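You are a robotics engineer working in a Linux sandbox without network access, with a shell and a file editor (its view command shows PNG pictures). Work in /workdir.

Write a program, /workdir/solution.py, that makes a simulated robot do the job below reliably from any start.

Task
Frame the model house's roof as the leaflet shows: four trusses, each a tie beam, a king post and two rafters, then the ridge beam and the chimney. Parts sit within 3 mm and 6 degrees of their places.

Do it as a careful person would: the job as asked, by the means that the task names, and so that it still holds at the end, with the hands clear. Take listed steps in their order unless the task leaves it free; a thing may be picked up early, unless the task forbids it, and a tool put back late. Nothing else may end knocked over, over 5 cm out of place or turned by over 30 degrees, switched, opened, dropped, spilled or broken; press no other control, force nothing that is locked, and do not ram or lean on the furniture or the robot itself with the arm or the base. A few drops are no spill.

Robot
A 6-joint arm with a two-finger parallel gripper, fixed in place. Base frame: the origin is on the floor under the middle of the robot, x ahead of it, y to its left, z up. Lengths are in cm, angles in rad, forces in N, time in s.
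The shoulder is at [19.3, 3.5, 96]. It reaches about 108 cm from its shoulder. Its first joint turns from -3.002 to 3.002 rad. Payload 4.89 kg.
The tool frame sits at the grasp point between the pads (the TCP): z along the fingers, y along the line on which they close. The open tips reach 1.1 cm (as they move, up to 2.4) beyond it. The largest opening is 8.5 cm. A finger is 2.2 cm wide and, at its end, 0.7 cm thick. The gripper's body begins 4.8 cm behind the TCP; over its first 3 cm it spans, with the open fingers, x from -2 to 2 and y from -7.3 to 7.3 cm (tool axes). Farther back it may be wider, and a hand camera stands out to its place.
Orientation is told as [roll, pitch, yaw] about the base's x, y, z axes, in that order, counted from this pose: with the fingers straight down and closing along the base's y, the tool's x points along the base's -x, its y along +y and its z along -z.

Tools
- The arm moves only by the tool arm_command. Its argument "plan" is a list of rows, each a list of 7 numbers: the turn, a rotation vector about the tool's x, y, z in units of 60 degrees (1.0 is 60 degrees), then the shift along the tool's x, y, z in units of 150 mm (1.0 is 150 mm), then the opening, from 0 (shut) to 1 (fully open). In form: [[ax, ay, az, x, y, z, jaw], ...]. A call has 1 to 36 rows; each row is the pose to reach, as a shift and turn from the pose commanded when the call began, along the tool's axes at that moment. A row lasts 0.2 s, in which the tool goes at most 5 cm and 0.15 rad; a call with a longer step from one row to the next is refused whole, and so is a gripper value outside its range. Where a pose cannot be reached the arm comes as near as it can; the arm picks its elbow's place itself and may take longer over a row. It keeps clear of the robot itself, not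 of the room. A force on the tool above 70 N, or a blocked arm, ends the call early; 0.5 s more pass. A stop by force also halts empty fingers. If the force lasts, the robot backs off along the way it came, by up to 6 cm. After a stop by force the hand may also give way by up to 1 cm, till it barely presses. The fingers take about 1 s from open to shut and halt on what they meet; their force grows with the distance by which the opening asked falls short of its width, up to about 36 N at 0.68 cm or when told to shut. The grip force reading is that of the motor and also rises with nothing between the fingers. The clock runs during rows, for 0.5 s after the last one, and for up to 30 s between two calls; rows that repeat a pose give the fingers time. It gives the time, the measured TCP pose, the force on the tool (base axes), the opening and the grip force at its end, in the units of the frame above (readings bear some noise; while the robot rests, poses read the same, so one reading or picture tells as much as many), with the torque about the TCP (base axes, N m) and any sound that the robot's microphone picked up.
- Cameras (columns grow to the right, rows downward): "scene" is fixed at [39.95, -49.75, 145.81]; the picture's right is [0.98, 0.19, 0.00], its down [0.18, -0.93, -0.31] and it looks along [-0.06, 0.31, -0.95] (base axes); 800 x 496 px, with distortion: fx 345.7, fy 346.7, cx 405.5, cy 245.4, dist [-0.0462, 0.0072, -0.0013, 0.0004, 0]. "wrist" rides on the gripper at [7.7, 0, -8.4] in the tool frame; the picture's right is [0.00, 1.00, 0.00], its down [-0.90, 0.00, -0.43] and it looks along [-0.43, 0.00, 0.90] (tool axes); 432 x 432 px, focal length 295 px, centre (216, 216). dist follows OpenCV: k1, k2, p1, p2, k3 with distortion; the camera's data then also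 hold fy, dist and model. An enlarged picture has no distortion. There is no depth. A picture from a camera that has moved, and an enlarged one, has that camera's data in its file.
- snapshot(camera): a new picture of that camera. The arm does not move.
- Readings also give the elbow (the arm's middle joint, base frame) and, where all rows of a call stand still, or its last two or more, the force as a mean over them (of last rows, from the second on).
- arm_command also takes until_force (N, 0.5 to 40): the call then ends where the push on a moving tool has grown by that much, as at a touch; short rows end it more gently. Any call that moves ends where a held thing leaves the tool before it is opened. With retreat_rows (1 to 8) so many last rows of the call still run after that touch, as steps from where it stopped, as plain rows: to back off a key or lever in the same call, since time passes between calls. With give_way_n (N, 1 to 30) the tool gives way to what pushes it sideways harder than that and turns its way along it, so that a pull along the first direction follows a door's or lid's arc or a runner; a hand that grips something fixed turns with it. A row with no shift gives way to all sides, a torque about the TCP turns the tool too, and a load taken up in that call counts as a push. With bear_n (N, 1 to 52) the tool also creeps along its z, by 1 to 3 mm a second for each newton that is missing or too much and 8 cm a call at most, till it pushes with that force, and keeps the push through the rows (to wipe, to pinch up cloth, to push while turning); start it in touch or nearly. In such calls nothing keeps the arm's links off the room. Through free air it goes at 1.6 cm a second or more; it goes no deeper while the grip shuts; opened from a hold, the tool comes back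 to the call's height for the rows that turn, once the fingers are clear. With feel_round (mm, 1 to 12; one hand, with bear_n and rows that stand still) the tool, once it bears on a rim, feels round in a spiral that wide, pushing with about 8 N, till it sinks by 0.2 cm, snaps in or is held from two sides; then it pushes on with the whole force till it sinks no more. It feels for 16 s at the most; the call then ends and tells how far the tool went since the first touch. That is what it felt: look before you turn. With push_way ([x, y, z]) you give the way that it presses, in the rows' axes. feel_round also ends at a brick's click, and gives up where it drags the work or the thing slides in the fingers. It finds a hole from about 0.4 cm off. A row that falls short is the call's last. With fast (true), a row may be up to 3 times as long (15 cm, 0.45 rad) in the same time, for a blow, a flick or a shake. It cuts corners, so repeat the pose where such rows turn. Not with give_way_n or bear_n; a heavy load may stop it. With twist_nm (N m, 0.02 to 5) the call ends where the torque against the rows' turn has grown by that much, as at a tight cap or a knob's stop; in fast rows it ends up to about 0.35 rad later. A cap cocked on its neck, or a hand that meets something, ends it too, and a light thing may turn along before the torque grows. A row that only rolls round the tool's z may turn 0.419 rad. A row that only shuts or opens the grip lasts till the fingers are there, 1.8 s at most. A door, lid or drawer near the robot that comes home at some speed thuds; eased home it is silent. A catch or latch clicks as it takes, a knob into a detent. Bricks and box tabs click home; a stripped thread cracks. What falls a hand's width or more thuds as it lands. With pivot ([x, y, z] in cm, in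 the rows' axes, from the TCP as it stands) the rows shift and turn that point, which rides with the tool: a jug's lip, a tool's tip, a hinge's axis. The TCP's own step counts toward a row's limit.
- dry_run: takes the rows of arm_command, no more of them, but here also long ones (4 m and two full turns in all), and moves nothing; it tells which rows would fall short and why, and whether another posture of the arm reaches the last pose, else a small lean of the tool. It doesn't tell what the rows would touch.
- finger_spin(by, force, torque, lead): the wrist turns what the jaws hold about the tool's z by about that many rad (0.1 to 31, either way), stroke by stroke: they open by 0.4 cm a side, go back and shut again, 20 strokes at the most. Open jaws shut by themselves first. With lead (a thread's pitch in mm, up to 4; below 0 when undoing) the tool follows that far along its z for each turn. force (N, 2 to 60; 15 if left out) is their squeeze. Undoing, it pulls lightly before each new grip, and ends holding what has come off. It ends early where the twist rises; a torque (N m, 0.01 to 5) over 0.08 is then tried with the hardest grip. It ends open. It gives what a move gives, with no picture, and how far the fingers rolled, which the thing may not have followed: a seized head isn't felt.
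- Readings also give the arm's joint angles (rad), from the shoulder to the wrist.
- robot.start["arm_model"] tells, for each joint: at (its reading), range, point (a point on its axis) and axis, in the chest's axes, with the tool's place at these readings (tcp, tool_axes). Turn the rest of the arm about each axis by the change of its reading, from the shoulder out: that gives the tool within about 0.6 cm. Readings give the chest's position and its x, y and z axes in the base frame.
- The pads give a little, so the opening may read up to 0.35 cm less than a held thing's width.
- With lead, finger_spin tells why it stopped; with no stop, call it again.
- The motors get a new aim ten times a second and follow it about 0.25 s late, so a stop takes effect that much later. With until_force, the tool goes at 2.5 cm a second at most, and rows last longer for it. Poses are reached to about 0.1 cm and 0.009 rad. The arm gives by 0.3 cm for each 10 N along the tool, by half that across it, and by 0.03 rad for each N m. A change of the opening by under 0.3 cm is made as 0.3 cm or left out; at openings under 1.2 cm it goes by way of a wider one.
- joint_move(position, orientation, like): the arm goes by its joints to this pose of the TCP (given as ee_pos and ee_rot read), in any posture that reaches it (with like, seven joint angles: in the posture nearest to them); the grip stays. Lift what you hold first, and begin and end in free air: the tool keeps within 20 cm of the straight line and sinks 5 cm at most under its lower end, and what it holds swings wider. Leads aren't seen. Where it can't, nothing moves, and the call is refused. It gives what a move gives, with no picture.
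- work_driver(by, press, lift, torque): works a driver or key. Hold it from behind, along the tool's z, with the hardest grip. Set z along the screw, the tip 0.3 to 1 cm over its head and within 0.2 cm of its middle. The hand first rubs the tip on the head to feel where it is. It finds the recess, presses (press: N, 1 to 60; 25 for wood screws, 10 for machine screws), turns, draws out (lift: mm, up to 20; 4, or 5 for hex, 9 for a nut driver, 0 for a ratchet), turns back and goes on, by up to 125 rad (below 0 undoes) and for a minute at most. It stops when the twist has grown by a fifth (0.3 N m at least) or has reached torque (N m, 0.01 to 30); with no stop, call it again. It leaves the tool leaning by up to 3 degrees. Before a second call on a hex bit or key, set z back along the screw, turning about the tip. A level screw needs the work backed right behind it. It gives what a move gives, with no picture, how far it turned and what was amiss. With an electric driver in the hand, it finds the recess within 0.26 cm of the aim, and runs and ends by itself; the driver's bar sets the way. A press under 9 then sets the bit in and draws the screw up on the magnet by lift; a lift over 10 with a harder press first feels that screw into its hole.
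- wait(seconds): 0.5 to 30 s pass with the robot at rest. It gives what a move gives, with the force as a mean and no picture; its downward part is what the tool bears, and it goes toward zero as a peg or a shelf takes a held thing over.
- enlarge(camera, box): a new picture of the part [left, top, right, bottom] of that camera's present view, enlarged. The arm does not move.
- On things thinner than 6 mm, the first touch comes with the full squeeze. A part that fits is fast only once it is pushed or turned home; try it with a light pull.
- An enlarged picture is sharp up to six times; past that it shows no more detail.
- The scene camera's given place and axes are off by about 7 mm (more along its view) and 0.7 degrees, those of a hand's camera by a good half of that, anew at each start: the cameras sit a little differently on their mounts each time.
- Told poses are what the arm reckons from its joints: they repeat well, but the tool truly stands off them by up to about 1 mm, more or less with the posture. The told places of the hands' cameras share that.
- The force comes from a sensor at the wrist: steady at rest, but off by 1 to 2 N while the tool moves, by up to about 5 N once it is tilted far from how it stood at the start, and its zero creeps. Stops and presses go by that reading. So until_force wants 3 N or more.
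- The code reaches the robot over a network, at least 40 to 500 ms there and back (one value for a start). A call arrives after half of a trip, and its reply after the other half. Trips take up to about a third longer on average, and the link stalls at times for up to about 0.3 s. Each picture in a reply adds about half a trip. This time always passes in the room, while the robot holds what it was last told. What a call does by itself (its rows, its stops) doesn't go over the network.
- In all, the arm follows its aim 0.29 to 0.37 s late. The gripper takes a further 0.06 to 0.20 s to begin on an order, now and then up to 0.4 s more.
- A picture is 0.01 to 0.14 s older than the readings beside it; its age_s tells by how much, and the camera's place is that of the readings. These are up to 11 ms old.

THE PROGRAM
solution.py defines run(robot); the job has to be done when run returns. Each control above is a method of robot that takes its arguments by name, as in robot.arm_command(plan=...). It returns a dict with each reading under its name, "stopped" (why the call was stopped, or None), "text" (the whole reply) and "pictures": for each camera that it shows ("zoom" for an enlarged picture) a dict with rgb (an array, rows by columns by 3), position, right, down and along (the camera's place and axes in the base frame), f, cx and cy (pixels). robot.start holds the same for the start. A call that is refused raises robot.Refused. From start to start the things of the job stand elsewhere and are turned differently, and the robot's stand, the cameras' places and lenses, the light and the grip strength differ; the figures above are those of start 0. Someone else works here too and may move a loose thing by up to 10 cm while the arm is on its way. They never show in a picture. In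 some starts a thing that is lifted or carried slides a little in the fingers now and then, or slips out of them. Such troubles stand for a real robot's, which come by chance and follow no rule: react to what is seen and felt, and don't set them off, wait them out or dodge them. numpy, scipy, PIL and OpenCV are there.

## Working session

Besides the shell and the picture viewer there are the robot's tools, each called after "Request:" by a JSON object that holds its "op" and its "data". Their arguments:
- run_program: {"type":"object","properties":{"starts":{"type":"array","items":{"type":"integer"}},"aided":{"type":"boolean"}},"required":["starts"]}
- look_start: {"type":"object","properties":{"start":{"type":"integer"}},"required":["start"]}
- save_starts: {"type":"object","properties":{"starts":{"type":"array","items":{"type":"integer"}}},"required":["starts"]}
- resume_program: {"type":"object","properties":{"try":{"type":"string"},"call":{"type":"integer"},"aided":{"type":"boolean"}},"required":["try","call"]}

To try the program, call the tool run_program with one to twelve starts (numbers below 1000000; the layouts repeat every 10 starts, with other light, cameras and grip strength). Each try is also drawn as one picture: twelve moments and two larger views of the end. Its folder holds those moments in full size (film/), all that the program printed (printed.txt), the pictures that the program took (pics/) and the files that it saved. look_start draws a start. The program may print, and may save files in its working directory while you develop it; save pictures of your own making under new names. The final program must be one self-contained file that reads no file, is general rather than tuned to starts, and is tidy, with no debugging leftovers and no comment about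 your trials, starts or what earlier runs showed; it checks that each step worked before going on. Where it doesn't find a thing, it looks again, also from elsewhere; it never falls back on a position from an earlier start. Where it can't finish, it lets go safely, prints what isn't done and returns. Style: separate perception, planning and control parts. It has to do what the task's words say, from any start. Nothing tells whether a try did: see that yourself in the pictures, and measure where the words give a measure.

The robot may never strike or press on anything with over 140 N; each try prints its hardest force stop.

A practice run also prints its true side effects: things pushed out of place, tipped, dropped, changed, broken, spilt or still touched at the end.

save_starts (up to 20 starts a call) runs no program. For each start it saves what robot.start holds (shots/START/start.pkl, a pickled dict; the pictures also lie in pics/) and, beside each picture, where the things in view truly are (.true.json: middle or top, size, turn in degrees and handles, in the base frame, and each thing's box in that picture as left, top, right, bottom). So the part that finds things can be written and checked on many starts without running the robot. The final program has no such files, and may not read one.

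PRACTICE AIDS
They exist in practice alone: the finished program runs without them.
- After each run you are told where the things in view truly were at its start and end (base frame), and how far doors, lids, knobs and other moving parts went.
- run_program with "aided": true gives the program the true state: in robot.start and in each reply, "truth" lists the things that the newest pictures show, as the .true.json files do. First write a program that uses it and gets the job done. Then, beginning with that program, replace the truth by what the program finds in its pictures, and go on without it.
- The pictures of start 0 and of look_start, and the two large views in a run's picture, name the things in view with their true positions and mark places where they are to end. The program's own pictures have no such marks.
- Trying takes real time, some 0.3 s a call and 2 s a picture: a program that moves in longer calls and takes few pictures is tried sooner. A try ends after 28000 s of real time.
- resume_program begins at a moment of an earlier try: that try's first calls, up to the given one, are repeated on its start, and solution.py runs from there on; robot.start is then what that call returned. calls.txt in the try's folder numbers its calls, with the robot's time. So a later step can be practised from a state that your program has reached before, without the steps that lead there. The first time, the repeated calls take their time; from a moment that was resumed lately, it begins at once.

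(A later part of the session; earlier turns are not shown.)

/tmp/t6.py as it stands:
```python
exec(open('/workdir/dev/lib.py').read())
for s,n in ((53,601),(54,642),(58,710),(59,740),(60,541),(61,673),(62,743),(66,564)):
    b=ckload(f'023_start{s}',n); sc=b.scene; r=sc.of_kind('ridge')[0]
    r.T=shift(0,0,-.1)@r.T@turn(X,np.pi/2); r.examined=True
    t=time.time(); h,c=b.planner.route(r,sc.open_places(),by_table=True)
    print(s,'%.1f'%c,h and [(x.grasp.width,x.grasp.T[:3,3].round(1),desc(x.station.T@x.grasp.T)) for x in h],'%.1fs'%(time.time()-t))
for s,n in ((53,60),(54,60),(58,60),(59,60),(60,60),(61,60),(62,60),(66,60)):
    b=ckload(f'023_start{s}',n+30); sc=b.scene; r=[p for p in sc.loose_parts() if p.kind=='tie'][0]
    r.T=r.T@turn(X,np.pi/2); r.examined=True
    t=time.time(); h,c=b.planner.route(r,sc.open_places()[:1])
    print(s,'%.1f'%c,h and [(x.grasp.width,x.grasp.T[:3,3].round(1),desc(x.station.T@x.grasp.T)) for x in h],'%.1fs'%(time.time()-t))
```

```bash
cd /workdir && cat src/30_fit.py dev/t6.py dev/lib.py dev/tail.py
```

```text
# ======================================================================================================
# Perception: pictures, and laying a drawing over them
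# ======================================================================================================

BRIGHTNESS_AND_HUES = np.array([[1 / 3, 1 / 3, 1 / 3], [1, -1, 0], [0.5, 0.5, -1]], np.float32).T
POSTURE_ERROR, BY_PAINT = 0.05, 0.5
FLAT = np.array([1.0, 1.0, 0.001, 0.0001, 0.0001, 0.3])
FREE = np.array([1.0, 1.0, 0.7, 0.25, 0.25, 0.3])


def camera_pose(picture):
    axes = np.column_stack([picture["right"], picture["down"], picture["along"]])
    return pose(Rotation.from_matrix(axes).as_matrix(), picture["position"])


class Lens:
    """What all pictures of the hand camera share: its seat on the tool and the colour that it gives the table."""

    def __init__(self, picture, tool):
        self.told, self.error = inv(tool) @ camera_pose(picture), np.eye(4)
        self.f, self.size = picture["f"], picture["rgb"].shape[1]
        self.table_colour = None

    @property
    def seat(self):
        return self.told @ self.error

    def pixels(self, points):
        """Where points, given in the tool frame, show in the whole picture or come nearest to it."""
        seen = apply(inv(self.seat), points)
        return np.clip(seen[:, :2] / np.maximum(seen[:, 2:], 1) * self.f + self.size / 2, 0, self.size)


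class View:
    """One picture. offset is how far the hand truly stood off its told place."""

    def __init__(self, picture, lens, gap):
        self.lens, self.told, self.offset = lens, camera_pose(picture), np.zeros(3)
        self.rgb, self.f = picture["rgb"], picture["f"]
        self.centre = np.array([picture["cx"], picture["cy"]]) - 0.5
        self.size = np.array(self.rgb.shape[1::-1])
        self.tool, self.gap = self.told @ inv(lens.told), gap
        self.riders = [Body("hand", self.tool, hand_shape(round(gap, 1)), rides=True)]
        self.tones = cv2.GaussianBlur(self.rgb.astype(np.float32), (0, 0), 0.8) @ BRIGHTNESS_AND_HUES
        self.sketches, self.painted = {}, (None, None)

    @property
    def T(self):
        return self.told @ self.lens.error

    @property
    def paints(self):
        if self.painted[0] is not self.lens.table_colour:
            self.painted = self.lens.table_colour, paint_shares(self.rgb, self.lens.table_colour)
        return self.painted[1]

    def place(self, body):
        """Where the hand, at this picture's posture, would have to reckon the body to be."""
        return body.T if body.rides else shift(-self.offset) @ body.T

    def project(self, points):
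        """Pixels and depths of points."""
        seen = apply(inv(self.T), points)
        return seen[..., :2] / np.maximum(seen[..., 2:], 0.01) * self.f + self.centre, seen[..., 2]

    def rays(self, pixels):
        """Directions through pixels, one unit deep."""
        flat = (pixels - self.centre) / self.f
        return np.concatenate([flat, np.ones_like(flat[..., :1])], -1) @ self.T[:3, :3].T

    def shows(self, points, blockers):
        """Which points lie in the picture with nothing in front of them."""
        pixels, depth = self.project(points)
        shown = (pixels > 4).all(1) & (pixels < self.size - 5).all(1) & (depth > 1)
        eye = self.T[:3, 3]
        for body in blockers if shown.any() else ():
            to_body, which = body.middle - eye, np.flatnonzero(shown)
            if len(which) and (np.linalg.norm(np.cross(unit(points[which] - eye), to_body), axis=1) < body.shape.radius).any():
                shown[which] = ~body.shape.hides(body.T, eye, points[which])
        return shown


class Trace:
    """The edges of one body that one view should show, and where the picture has them."""

    def __init__(self, view, body, others):
        self.view, self.body, shape = view, body, body.shape
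        to_eye = apply(inv(body.T), view.T[:3, 3]) - shape.edge_points
        thickness = shape.thickness[shape.edge_hull] * view.f / np.linalg.norm(to_eye, axis=1)
        grazing = np.clip(3 / thickness, 0.06, 0.3) * (shape.edge_kind != PEG)
        one, other = ((unit(to_eye) * normal).sum(1) > grazing for normal in (shape.edge_n1, shape.edge_n2))
        which = np.flatnonzero(np.where(shape.edge_kind == PEG, one != other, one | other))
        blockers = [body] + [b for b in (*view.riders, *others) if b is not body and body.kind != "pads"]
        self.which = which[view.shows(apply(body.T, shape.edge_points[which]), blockers)]
        self.outline = (one != other)[self.which]
        self.telling = self.outline | (shape.edge_kind[self.which] == RIM)

    def search(self, reach):
        """Looks across each edge, reach cm to either side, for the nearest clear step.

        From afar that is where the body's paint ends, from near by it is any step in tone.
        """
        view, T, shape = self.view, self.view.place(self.body), self.body.shape
        self.points = apply(T, shape.edge_points[self.which])
        self.pixels, depth = view.project(self.points)
        self.scale = view.f / np.maximum(depth, 1)
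        along, outward = (view.project(self.points + 0.01 * way[self.which] @ T[:3, :3].T)[0] - self.pixels
                          for way in (shape.edge_along, shape.edge_n1 + shape.edge_n2))
        self.length = np.minimum(1, 100 * np.linalg.norm(along, axis=1) / self.scale)
        along = unit(along)
        self.across = along[:, ::-1] * (1, -1)
        self.across *= np.where((self.across * outward).sum(1) < 0, -1, 1)[:, None]
        self.reach = np.clip(reach * self.scale, 2.0, 60)[:, None]
        span = np.arange(-int(self.reach.max()) - 3, int(self.reach.max()) + 4)
        line = self.pixels[:, None] + span[:, None] * self.across[:, None]

        def profile(layer, zoom=1.0):
            return sum(cv2.remap(layer, (zoom * (line + side * along[:, None])).astype(np.float32), None, cv2.INTER_LINEAR,
                                 borderMode=cv2.BORDER_REPLICATE) for side in (-1.5, 0, 1.5)) / 3

        if reach > BY_PAINT:
            paint = profile(view.paints[LOOKS[self.body.kind][0]], 0.5)
            painted = (shape.edge_hull == 0) if self.body.kind in TWO_TONED else shape.edge_kind == CORNER
            step = 0.5 * np.maximum(paint[:, :-2] - paint[:, 2:], 0) * (self.outline & painted[self.which])[:, None]
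        else:
            tones = profile(view.tones)
            step = np.linalg.norm(tones[:, 2:] - tones[:, :-2], axis=2) / (tones[:, 1:-1, 0] + 30)
        before, here, after, span = step[:, :-2], step[:, 1:-1], step[:, 2:], span[2:-2]
        merit = ((here >= before) & (here > after) & (np.abs(span) <= self.reach)) * np.minimum(here, 0.2)
        best = np.arange(len(merit)), (merit * np.exp(-(span / self.reach) ** 2)).argmax(1)
        before, here, after = before[best], here[best], after[best]
        self.miss = span[best[1]] + np.clip((before - after) / np.minimum(before - 2 * here + after, -1e-9) / 2, -0.5, 0.5)
        self.clarity = (merit[best] > 0) * here ** 4 / (here ** 4 + 0.07 ** 4)
        return self

    def tally(self):
        """For each kind of edge, how much of it the picture bears out, and how much of it there is."""
        weight = self.search(0.12).length * self.telling
        good = weight * self.clarity / (1 + (self.miss / (1.5 * self.noise)) ** 4)
        return np.array([np.bincount(self.body.shape.edge_kind[self.which], amount, 3) for amount in (good, weight)])

    @property
    def noise(self):
        return np.hypot(0.55, 0.025 * self.scale)


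def traces(bodies, views, others):
    found = [Trace(view, body, others) for view in views for body in bodies if not body.rides or body in view.riders]
    return [trace for trace in found if len(trace.which) >= 5]


def fit(spreads, views, others, reaches, axes=np.eye(3), drift=POSTURE_ERROR, lens_spread=None):
    """Moves bodies till their edges lie on those of the pictures; what they bear goes with them.

    spreads tells for each body how far off it may be: three shifts and three turns, in the given axes.
    The views' offsets are found along with them, and so is the camera's seat if it has a lens_spread.
    """
    bodies, lens = list(spreads), views[0].lens
    standing = [body for body in dict.fromkeys([*bodies, *others]) if not body.rides]
    first_view = 6 * len(bodies)
    first_lens = first_view + 3 * len(views)
    spread = np.concatenate([*spreads.values(), np.full(3 * len(views), drift),
                             np.zeros(6) if lens_spread is None else lens_spread])
    stiffness = 1 / np.maximum(spread, 1e-6) ** 2
    moved, found = np.zeros(len(spread)), None
    moved[first_view:first_lens] = np.ravel([view.offset for view in views]) * (drift > 0)
    for reach in reaches:
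        found = found or traces(bodies, views, standing)
        normal, pull = np.diag(stiffness), -stiffness * moved
        for trace in found:
            view, body = trace.search(reach).view, trace.body
            seen = apply(inv(view.T), trace.points)
            slope = np.column_stack([trace.across, -(trace.across * seen[:, :2]).sum(1) / seen[:, 2]]) * trace.scale[:, None]
            world = slope @ view.T[:3, :3].T
            J, slots = [-world * (not body.rides), -slope, -np.cross(seen, slope)], []
            for mover in (body, body.bearer) if body.bearer in spreads else (body,):
                J += [world @ axes, np.cross(trace.points - mover.middle, world) @ axes]
                slots += [6 * bodies.index(mover) + k for k in range(6)]
            J, slots = np.hstack(J), np.r_[first_view + 3 * views.index(view) + np.arange(3), first_lens + np.arange(6), slots]
            tolerance = np.maximum(trace.noise, trace.reach[:, 0] / (1.5 if reach > BY_PAINT else 3))
            weight = trace.clarity * trace.length / (1 + (trace.miss / tolerance) ** 2) / (2 * trace.noise) ** 2
            normal[np.ix_(slots, slots)] += J.T @ (J * weight[:, None])
            pull[slots] += J.T @ (weight * trace.miss)
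        change = np.linalg.solve(normal, pull)
        moved += change
        for body, step in zip(bodies, change[:first_view].reshape(-1, 6)):
            motion = shift(body.middle + axes @ step[:3]) @ turn(axes @ step[3:]) @ shift(-body.middle)
            for carried in [body] + [b for b in standing if b.bearer is body]:
                carried.T = motion @ carried.T
        for view, step in zip(views, change[first_view:first_lens].reshape(-1, 3)):
            view.offset = view.offset + step
        if lens_spread is not None:
            lens.error = lens.error @ shift(change[-6:-3]) @ turn(change[-3:])
        if reach > 0.25:
            found = None


def tally(bodies, views, others):
    """For each kind of edge, how much of it the views bear out, and how much of it they should show."""
    return sum((trace.tally() for trace in traces(bodies, views, others)), np.zeros((2, 3)))


def agreement(body, views, others):
    """The share of a body's outline that the pictures bear out, and the share of it that they could."""
    good, total = tally([body], views, others).sum(1)
    return good / max(total, 1e-9), total / (0.25 * (body.shape.edge_kind != PEG).sum())
# beam finder on the views that followed each drop
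exec(open('/workdir/dev/lib.py').read())
import re
ims=[];lab=[]
for s in sys.argv[2:]:
    d,V=logged(s); L=open(rundir(s)+'/log.txt').read()
    for c in map(int,re.findall(r'\[(\d+) t=\d+\] DROP',L)):
        idx=[i for i,p in enumerate(d['log']) if c<int(p['name'].split()[0])<=c+16 and 'tour' in p['name']][:int(sys.argv[1])]
        if len(idx)<3: continue
        b=ckload(s,c+1); known=b.scene.bodies; views=[V(i)[0] for i in idx]; h=b.scene.house.middle
        t=time.time(); out=[]
        for T in beams(views,'tie',known,(*(h[:2]-26),b.scene.table+1),(*(h[:2]+26),b.scene.table+17)):
            body=Body('tie',T); fit({body:FREE},views,known,FROM_NEAR,drift=0)
            a,z=agreement(body,views,known); out.append((round(float((a-.5)*z/len(views)),2),body,round(float(a),2)))
        print(s[-2:],c,len(views),sorted({(a,m,*apply(inv(b.scene.house.T),x.middle).round(0).astype(int).tolist()) for a,x,m in out})[::-1][:4],'%.1fs'%(time.time()-t),flush=True)
        best=[max(out,key=lambda o:o[0])[1]] if out else []
        ims.append(draw(views[0],best,1,known+best)); lab.append(f"{s[-2:]} {c}")
mont(ims,4,f'/workdir/v/a{sys.argv[2][-2:]}.png',None,lab)
import sys,pickle,glob,time
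sys.path.insert(0,'/workdir/dev')
from mont import mont
for f in sorted(glob.glob('/workdir/src/*.py')): exec(compile(open(f).read(),f,'exec'))
np.set_printoptions(suppress=True,linewidth=200,precision=3)
def at(x,y,z,yaw,rx=0,ry=0): return shift(x,y,z)@turn(Z,yaw*DEG)@turn(Y,ry*DEG)@turn(X,rx*DEG)
def show(T): return str(np.round(T[:3,3],2))+str(np.round(Rotation.from_matrix(T[:3,:3]).as_euler('xyz',degrees=True),1))
def draw(view,bodies,k=2,others=None):
    im=cv2.resize(view.rgb[:,:,::-1],None,fx=k,fy=k,interpolation=cv2.INTER_CUBIC)
    for t in traces(bodies,[view],others or bodies):
        t.search(.12)
        for p,c,m,n in zip(t.pixels,t.clarity,t.miss,t.noise):
            x,y=np.round((p+.5)*k-.5).astype(int); im[max(y,0):y+2,max(x,0):x+2]=(0,255,0) if c>.5 and abs(m)<1.5*n else (255,0,255)
    return im
def survey(s,run='009'):
    d=pickle.load(open(f'/workdir/runs/{run}_start{s}/log.pkl','rb')); st=d['start']
    tool=pose(Rotation.from_euler('xyz',st['ee_rot']).as_matrix(),st['ee_pos'])@DOWN
    lens=Lens(st['pictures']['wrist'],tool)
    return st,lens,[View(p,lens,p['gap']) for p in d['log']]
def true_house(st):
    t=[t for t in st['truth'] if t['name']=='model house'][0]
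    return at(*t['centre'][:2],74,t['yaw'])@shift(1.75,0,0)
def calib0(lens,V):
    P=[]
    for v in V[:4]:
        p=Body('pads',v.tool,pads_shape(v.gap),True); v.riders.append(p); P.append(p)
    fit({p:np.zeros(6) for p in P},V[:4],[],[1.5,1.2,1,.6,.3,.2,.1,.1],lens_spread=np.r_[[.6]*3,[.0]*3])
    return P
def calib(lens,V,h,P):
    fit({h:np.array([1,1,1,.001,.001,.1])},V,[],[1.4,1,.6],drift=0)
    fit({h:np.array([1,1,1,.001,.001,.1]),**{p:np.zeros(6) for p in P}},V,[],[.45,.45,.35,.3,.2,.15,.1,.1,.1],lens_spread=np.r_[[.3]*3,[.01]*3])
NAMES={'rafter':'rafter','tie beam':'tie','king post':'post','model house':'house'}
def compare(bodies,truth):
    out=[]
    for t in truth:
        k=NAMES.get(t['name']); c=[b for b in bodies if b.kind==k]
        if not c: out.append(f"NO {k}"); continue
        b=min(c,key=lambda b:np.linalg.norm(b.middle-t['centre'])); d=np.linalg.norm(b.middle-t['centre'])
        dy=(np.degrees(np.arctan2(b.T[1,0],b.T[0,0]))-t['yaw']+180)%360-180; tilt=np.degrees(np.arccos(b.T[2,2]))
        if k!='rafter': dy=(dy+90)%180-90
        bad=d>.35 or 3<abs(dy)<177
        if bad: out.append(f"{k} {t['centre']} d={d:.2f} dy={dy:.0f} tilt {tilt:.0f}/{t['tilt']} m={b.merit:.2f}")
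        elif abs(dy)>90: out.append('flip')
    return out
def load_det(s):
    st,lens,V=survey(s); lens.table_colour=table_colour(V[:4]); sc=Scene()
    B,lens.error,O=pickle.load(open(f'/workdir/dev/det{s}.pkl','rb'))
    for v,o in zip(V,O): v.offset=o
    for k,T,f in B: b=Body(k,T); b.flat=f; sc.bodies.append(b)
    sc.house=sc.bodies[0]; sc.table=sc.house.T[2,3]; sc.low,sc.high=sc.house.middle[:2]-(45,70),sc.house.middle[:2]+(50,70)
    return st,lens,V,sc
def load_old(s):
    st,lens,V,sc=load_det(s); kin=Kinematics(st); pl=Planner(kin,lens,sc)
    sc.house.T[2,3]-=.18; sc.table-=.18
    for b in sc.bodies[1:]:
        if b.flat: b.T[2,3]+=sc.table+RACK_PLATE*(b.kind=='post')-apply(b.T,b.shape.corners)[:,2].min()
    sc.ground=ConvexHull(np.vstack([apply(b.T,b.shape.corners)[:,:2] for b in sc.bodies if b.kind!='leaflet']))
    return st,lens,V,sc,kin,pl
def rundir(r): return sorted(glob.glob(f'/workdir/runs/{r}' if '_' in r else f'/workdir/runs/{r}_*'))[0]
def logged(r):
    d=pickle.load(open(rundir(r)+'/log.pkl','rb')); st=d['start']
    tool=pose(Rotation.from_euler('xyz',st['ee_rot']).as_matrix(),st['ee_pos'])@DOWN
    lens=Lens(st['pictures']['wrist'],tool); lens.error=d['error']; lens.table_colour=d['colour']; d['lens']=lens
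    def V(i):
        p=d['log'][i]; v=View(dict(p,rgb=cv2.imdecode(p['jpg'],1)),lens,p['gap']); v.offset=p.get('offset',v.offset)
        R=[Body(k,T,rides=True) for k,T in p.get('riders',[]) if k in SHAPES]; v.riders+=R
        return v,[Body(k,T) for k,T in p['bodies']],R
    return d,V
def ckload(r,n=None):
    fs=sorted(glob.glob(rundir(r)+'/ck*.pkl'),key=lambda f:int(f.split('ck')[-1][:-4]))
    f=[f for f in fs if n is None or int(f.split('ck')[-1][:-4])<=n][-1]
    d=pickle.load(open(f,'rb'))
    class R: start=d['start']
    s=Builder(R); sc=s.scene; names=[p for st in STEPS for p in st]
    for e in d['B']:
        b=Body(e['kind'],e['T'],SPOT if e.get('spot') else None); vars(b).update({k:v for k,v in e.items() if k not in('built','lost','latest')}); (sc.lost if e['lost'] else sc.bodies).append(b)
        if b.kind=='house': sc.house=b
        if e['built'] is not None: sc.built[names[e['built']]]=b; b.bearer=sc.house
    s.lens.error,s.lens.table_colour,sc.table,sc.bounds,sc.ground=d['error'],d['colour'],d['table'],d['bounds'],ConvexHull(d['ground'])
    s.arm.aim,s.arm.opening,s.arm.reading=d['aim'],d['opening'],d['reading']
    return s
def desc(T): return f"lean {np.degrees(np.arccos(np.clip(-T[2,2],-1,1))):.0f} camz {T[2,0]:.2f}"
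def plan_view(sc,path='/workdir/v/a.png',k=9,extra=()):
    P=np.vstack([apply(b.T,b.shape.corners) for b in sc.bodies]); lo,hi=P.min(0)-4,P.max(0)+4
    im=np.full((int((hi[0]-lo[0])*k),int((hi[1]-lo[1])*k),3),255,np.uint8)
    px=lambda p:np.round(np.c_[(hi[1]-p[:,1])*k,(hi[0]-p[:,0])*k]).astype(np.int32)
    for b in list(sc.bodies)+list(extra):
        col={'rafter':(0,0,200),'post':(0,0,0),'tie':(0,160,160),'hand':(255,0,0)}.get(b.kind,(120,120,120))
        for h in b.shape.hulls: cv2.polylines(im,[cv2.convexHull(px(apply(b.T,h)))],True,col,1)
    if path: cv2.imwrite(path,im)
    return im


# ---- development tail
import pickle, os, time, sys, traceback
np.set_printoptions(suppress=True,linewidth=200,precision=3)
CFG=eval(open('/workdir/dev/cfg.txt').read())
def show(T): return str(np.round(T[:3,3],2))+str(np.round(Rotation.from_matrix(T[:3,:3]).as_euler('xyz',degrees=True),1))
def lean(T): return f"lean {np.degrees(np.arccos(np.clip(-T[2,2],-1,1))):.0f} camz {T[2,0]:.2f}"
LOGF=open('log.txt','w'); D=dict(calls=0,pics=[],b=None,ck=0)
_print=print
def L(*a):
    b=D['b']; _print(f"[{D['calls']} t={b.arm.reading['t'] if b else 0:.0f}]",*a,file=LOGF,flush=True)
def print(*a): L('!!!',*a); _print(f"[{D['calls']}]",str(a[0])[:100])
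class Counted:
    def __init__(s,r): s.r=r; s.start=r.start; s.Refused=r.Refused
    def __getattr__(s,n):
        f=getattr(s.r,n)
        def g(**k):
            out=f(**k); D['calls']+=1; return out
        return g
def wrap(cls,name,after=None,before=None):
    f=getattr(cls,name)
    def g(s,*a,**k):
        t0=time.process_time(); pre=before(s,*a,**k) if before else None
        out=f(s,*a,**k)
        if after: after(s,out,pre,time.process_time()-t0,*a,**k)
        return out
    setattr(cls,name,g)
def note():
    if D['pics'] and D['pics'][-1].get('view') is not None:
        p=D['pics'][-1]; v=p['view']; sc=D['b'].scene
        p.update(bodies=[(b.kind,b.T) for b in sc.bodies],riders=[(b.kind,b.T) for b in v.riders[1:]],offset=v.offset)
def _photo(s,pic,pre,dt,*a):
    if D['pics']: D['pics'][-1].pop('view',None)
    D['pics'].append(dict({k:pic[k] for k in ('position','right','down','along','f','cx','cy')},jpg=cv2.imencode('.jpg',pic['rgb'],[1,97,cv2.IMWRITE_JPEG_SAMPLING_FACTOR,cv2.IMWRITE_JPEG_SAMPLING_FACTOR_444])[1],name=f"{D['calls']} {sys._getframe(4).f_code.co_name}",gap=s.gap,tool=s.tool,bodies=[]))
wrap(Arm,'photograph',_photo)
def _look(s,v,pre,dt,*a): D['pics'][-1]['view']=v; note()
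wrap(Surveyor,'look',_look)
def _send(s,ok,pre,dt,poses,**o):
    r=s.reading
    if CFG.get('verbose') or 'bear_n' in o or not ok and o.get('until_force') in (None,GUARD_FORCE,15,20,8) and sys._getframe(4).f_code.co_name!='press': L('   send',len(poses),list(o.values())[:1],ok,'off',(s.tool-poses[-1])[:3,3].round(2),'%.3f'%apart(s.tool,poses[-1])[1],'F',r['wrist_force'],'M',r['wrist_torque'],'gap',r['finger_gap'],(r['stopped'] or '')[:60],[l for l in r['text'].split('\n') if l.split(':')[0] not in r and l.strip()][:3] if not ok and not r['stopped'] else '',r.get('sound',''))
wrap(Arm,'send',_send)
wrap(Arm,'press',lambda s,o,p,dt,T,*a:L('  press',o[0]<FREE_RUNNING,'twist %.2f'%o[1],'dF',(s.reading['wrist_force']-p).round(1),'short',(s.tool-T)[:3,3].round(2)),lambda s,*a:np.array(s.reading['wrist_force']))
wrap(Arm,'grip',lambda s,o,p,dt,op:L('  grip',op,'gap',s.gap,s.reading['grasp_force'],'F',s.reading['wrist_force']))
wrap(Scene,'find_house',lambda s,o,p,dt,*a:L('find_house',o,show(s.house.T) if o else '','%.1fs'%dt))
wrap(Scene,'calibrate',lambda s,o,p,dt,v:L('calibrated',show(s.house.T),show(v[0].lens.error),'%.2f'%s.merit(s.house,v,[]),v[0].lens.table_colour,'%.1fs'%dt))
wrap(Scene,'detect',lambda s,o,p,dt,k,*a:(note(),dt>.01 and L('detect',k,[(b.middle.round(1).tolist(),round(float(b.merit),2),b.flat) for b in o],'missing',s.missing(k),'%.1fs'%dt)))
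for n in ('follow','examine'): wrap(Scene,n,lambda s,o,p,dt,b,v,n=n:(note(),L(' ',n,f"pic {len(D['pics'])-1}",b.kind,o,'%.2f'%b.merit,b.flat,show(b.T),'moved',show(inv(p)@b.T))),lambda s,b,v:b.T)
wrap(Scene,'tell_apart',lambda s,o,p,dt,b,v,*a:(b.conviction<15 or apart(p[0],b.T)[1]>1) and L('  tell_apart %.0f -> %.0f'%(p[1],b.conviction),'load'*b.rides,'FLIPPED'*int(apart(p[0],b.T)[1]>1)),lambda s,b,*a:(b.T,b.conviction))
wrap(Scene,'track_load',lambda s,o,p,dt,v:(note(),D.update(track='',load=f"pic {len(D['pics'])-1} load {s.load.merit:.2f} slid {(shift(0,0,-1.5)@s.load.T@inv(p)@shift(0,0,1.5))[[0,2],3].round(2)} {rotation_vector(s.load.T@inv(p))[1]/DEG:.1f}")),lambda s,v:s.load.T)
def _track(s,o,p,dt,b,v):
    note(); D['track']=f"{b.kind} {o:.2f} {(inv(p)@b.T)[:2,3].round(2)}"
    if len(v)>1: L('ROOF',D['track'],[round(float(s.merit(b,v,s.bodies)),2) for b in s.built.values()])
wrap(Scene,'track',_track,lambda s,b,v:b.T)
def _enter(s,o,p,dt,b):
    c=[(np.linalg.norm(Body(b.kind,s.house.T@T).middle-Body(b.kind,p[0]).middle)+apart(s.house.T@T,p[0])[1],P.name,T) for st in STEPS for P in st if P.kind==b.kind for T in P.poses]
    if c:
        e,n,T=min(c,key=lambda c:c[0])
        if e<2 and not (o and p[1]): L('ENTER',n,o,show(inv(s.house.T@T)@p[0]))
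wrap(Scene,'enter',_enter,lambda s,b:(b.T,b.bearer))
wrap(Planner,'drag',lambda s,o,p,dt,b:L('DRAG',b.kind,b.middle.round(1),o and (show(o[0]),lean(o[0]),o[1].round(1)),'%.1fs'%dt))
wrap(Builder,'put_aside',None,lambda s:L('PUT ASIDE'))
wrap(Surveyor,'take_stock',None,lambda s:L('TAKE STOCK'))
wrap(Scene,'lose',None,lambda s,b:L('LOSE',b.kind,b.middle.round(1),'%.2f'%b.merit))
wrap(Scene,'drop',None,lambda s,T:L('DROP',s.load.kind,apply(T,s.load.middle).round(1),'house frame',apply(inv(s.house.T)@T,s.load.middle).round(1)))
wrap(Planner,'route',lambda s,o,p,dt,b,*a,**k:L(' route',b.kind,b.middle.round(1),'%.1f'%o[1],[(float(h.grasp.width),float(h.to_take),h.station.support and h.station.support.kind,lean(h.station.T@h.grasp.T)) for h in o[0] or []],'%.1fs'%dt))
wrap(Builder,'take',None,lambda s,b,h:L('TAKE',b.kind,show(b.T),'tip',apply(h.grasp.T,(0,0,2.4)).round(1),lean(b.T@h.grasp.T)))
wrap(Builder,'put',None,lambda s,h:L('PUT',h.station.place.name if h.station.place else h.station.support and h.station.support.kind))
wrap(Builder,'sight',lambda s,o,p,dt,st:L('  sight',D['load'],D['track'],'off',show(inv(s.scene.house.T)@s.arm.tool@s.scene.load.T@inv(inv(s.scene.house.T)@o@s.scene.load.T))[:0],(inv(s.scene.house.T)[:3,:3]@(apply(s.arm.tool,s.scene.load.middle)-apply(o,s.scene.load.middle))).round(2),(inv(s.scene.house.T)[:3,:3]@rotation_vector(s.arm.tool@inv(o))/DEG).round(1)))
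def checkpoint(s,*a):
    sc=s.scene; note()
    if sc.load or D['ck']==D['calls']: return
    D['ck']=D['calls']
    keep={b:b.views for b in sc.bodies+sc.lost}; names=[p for st in STEPS for p in st]
    B=[dict({k:v for k,v in vars(b).items() if k not in('shape','views','bearer')},built=next((names.index(p) for p,q in sc.built.items() if q is b),None),lost=b in sc.lost,spot=b.shape is SPOT,latest=b is s.latest) for b in sc.bodies+sc.lost]
    pickle.dump(dict(B=B,start=D['start'],error=s.lens.error,colour=s.lens.table_colour,table=sc.table,bounds=sc.bounds,ground=sc.ground.points,aim=s.arm.aim,doubt=s.arm.doubt,opening=s.arm.opening,reading={k:v for k,v in s.arm.reading.items() if k!='pictures'},calls=D['calls']),open(f"ck{D['calls']}.pkl",'wb'))
    L('--- checkpoint',D['calls'],'built',len(sc.built))
    if len(sc.built)>=CFG.get('upto',99) or s.arm.reading['t']>CFG.get('tmax',1e9): raise SystemExit
wrap(Builder,'step',None,lambda s:s.scene.ground is not None and checkpoint(s))
def restore(robot,f):
    d=pickle.load(open(f,'rb')); robot.start=d['start']; s=Builder(robot); sc=s.scene; names=[p for st in STEPS for p in st]
    for e in d['B']:
        b=Body(e['kind'],e['T'],SPOT if e.get('spot') else None); vars(b).update({k:v for k,v in e.items() if k not in('built','lost','latest')}); (sc.lost if e['lost'] else sc.bodies).append(b)
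        if b.kind=='house': sc.house=b
        if e['built'] is not None: sc.built[names[e['built']]]=b; b.bearer=sc.house
        if e['latest']: s.latest=b
    s.lens.error,s.lens.table_colour,sc.table,sc.bounds,sc.ground=d['error'],d['colour'],d['table'],d['bounds'],ConvexHull(d['ground'])
    s.arm.aim,s.arm.doubt,s.arm.opening,s.arm.reading,D['calls'],D['start']=d['aim'],d['doubt'],d['opening'],d['reading'],d['calls'],d['start']
    return s
wrap(Scene,'take_up',lambda s,*a:setattr(s.load,'tested',0))
_follow=Arm.follow; RNG=np.random.default_rng()
def follow(s,legs,h):
    b=D['b']; load=b.scene.load if b else None
    if load is not None and not load.examined and not getattr(load,'tested',0) and CFG.get('sab'):
        load.tested=1
        if RNG.random()<CFG['sab'].get(load.kind,0) and D.setdefault('sab',{}).get(load.kind,0)<CFG.get('sabmax',2):
            D['sab'][load.kind]=D['sab'].get(load.kind,0)+1
            rows=[];st=s.aim
            for leg in legs:
                for r in eased([st,*leg]): rows+=r
                st=leg[-1]
            k=min(int(len(rows)*RNG.uniform(*CFG.get('sabat',(0,1)))),len(rows)-1); rows=(rows+rows[-1:]*2)[:k+3]
            if len(rows)>34: s.send(rows[:-20]); rows=rows[-20:]
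            back=inv(s.aim); plan=[[*(rotation_vector(back@T)/(60*DEG)).tolist(),*((back@T)[:3,3]/15).tolist(),0.0 if i<len(rows)-3 else (s.gap+2)/8.5] for i,T in enumerate(rows)]
            s.reading=s.robot.arm_command(plan=plan); s.aim=rows[-1]; L('SABOTAGE',k,s.reading.get('sound')); raise Slip('let go on purpose')
    return _follow(s,legs,h)
Arm.follow=follow
def run(robot):
    robot=Counted(robot)
    if CFG.get('resume'):
        fs=[CFG['resume']] if isinstance(CFG['resume'],str) else CFG['resume']; st=robot.start
        f=min(fs,key=lambda f:(lambda r:abs(r['t']-st['t'])/1000+np.abs(np.subtract(r['ee_pos'],st['ee_pos'])).sum())(pickle.load(open(f,'rb'))['reading']))
        b=restore(robot,f); b.checked=len(b.scene.built)
    else:
        st=robot.start; D['start']=dict(st,pictures={'wrist':dict(st['pictures']['wrist'],rgb=st['pictures']['wrist']['rgb'][:1])}); b=Builder(robot)
    D['b']=b
    global MOST_SETBACKS
    MOST_SETBACKS=CFG.get('setbacks',MOST_SETBACKS)
    try:
        b.build(); b.finish()
        if CFG.get('leaflet'):
            lf=b.scene.of_kind('leaflet')[0]; c=apply(lf.T,(LEAFLET_DEPTH/2,0,14)); n=lf.T[:3,:3]@unit((-28,0,LEAFLET_DEPTH+8))
            for d in (40,46,52):
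                C=frame(-Z,-n,c+d*n); T=C@inv(b.lens.seat)@turn(X,0)
                if b.planner.space().room(T,b.gap)>2:
                    b.go(T)
                    for k,bx in enumerate(([40,90,220,230],[210,90,390,230],[40,200,220,340],[210,200,390,340])):
                        cv2.imwrite(f'leaf{k}.jpg',robot.enlarge(camera='wrist',box=bx)['pictures']['zoom']['rgb'][:,:,::-1])
                    break
    except SystemExit: pass
    except Exception: _print(traceback.format_exc()[-900:]); L(traceback.format_exc())
    finally:
        note()
        for p in D['pics']: p.pop('view',None)
        pickle.dump(dict(log=D['pics'],error=b.lens.error,colour=b.lens.table_colour,start=D['start']),open('log.pkl','wb')); L('END cpu %.0f'%time.process_time()); LOGF.close()
```

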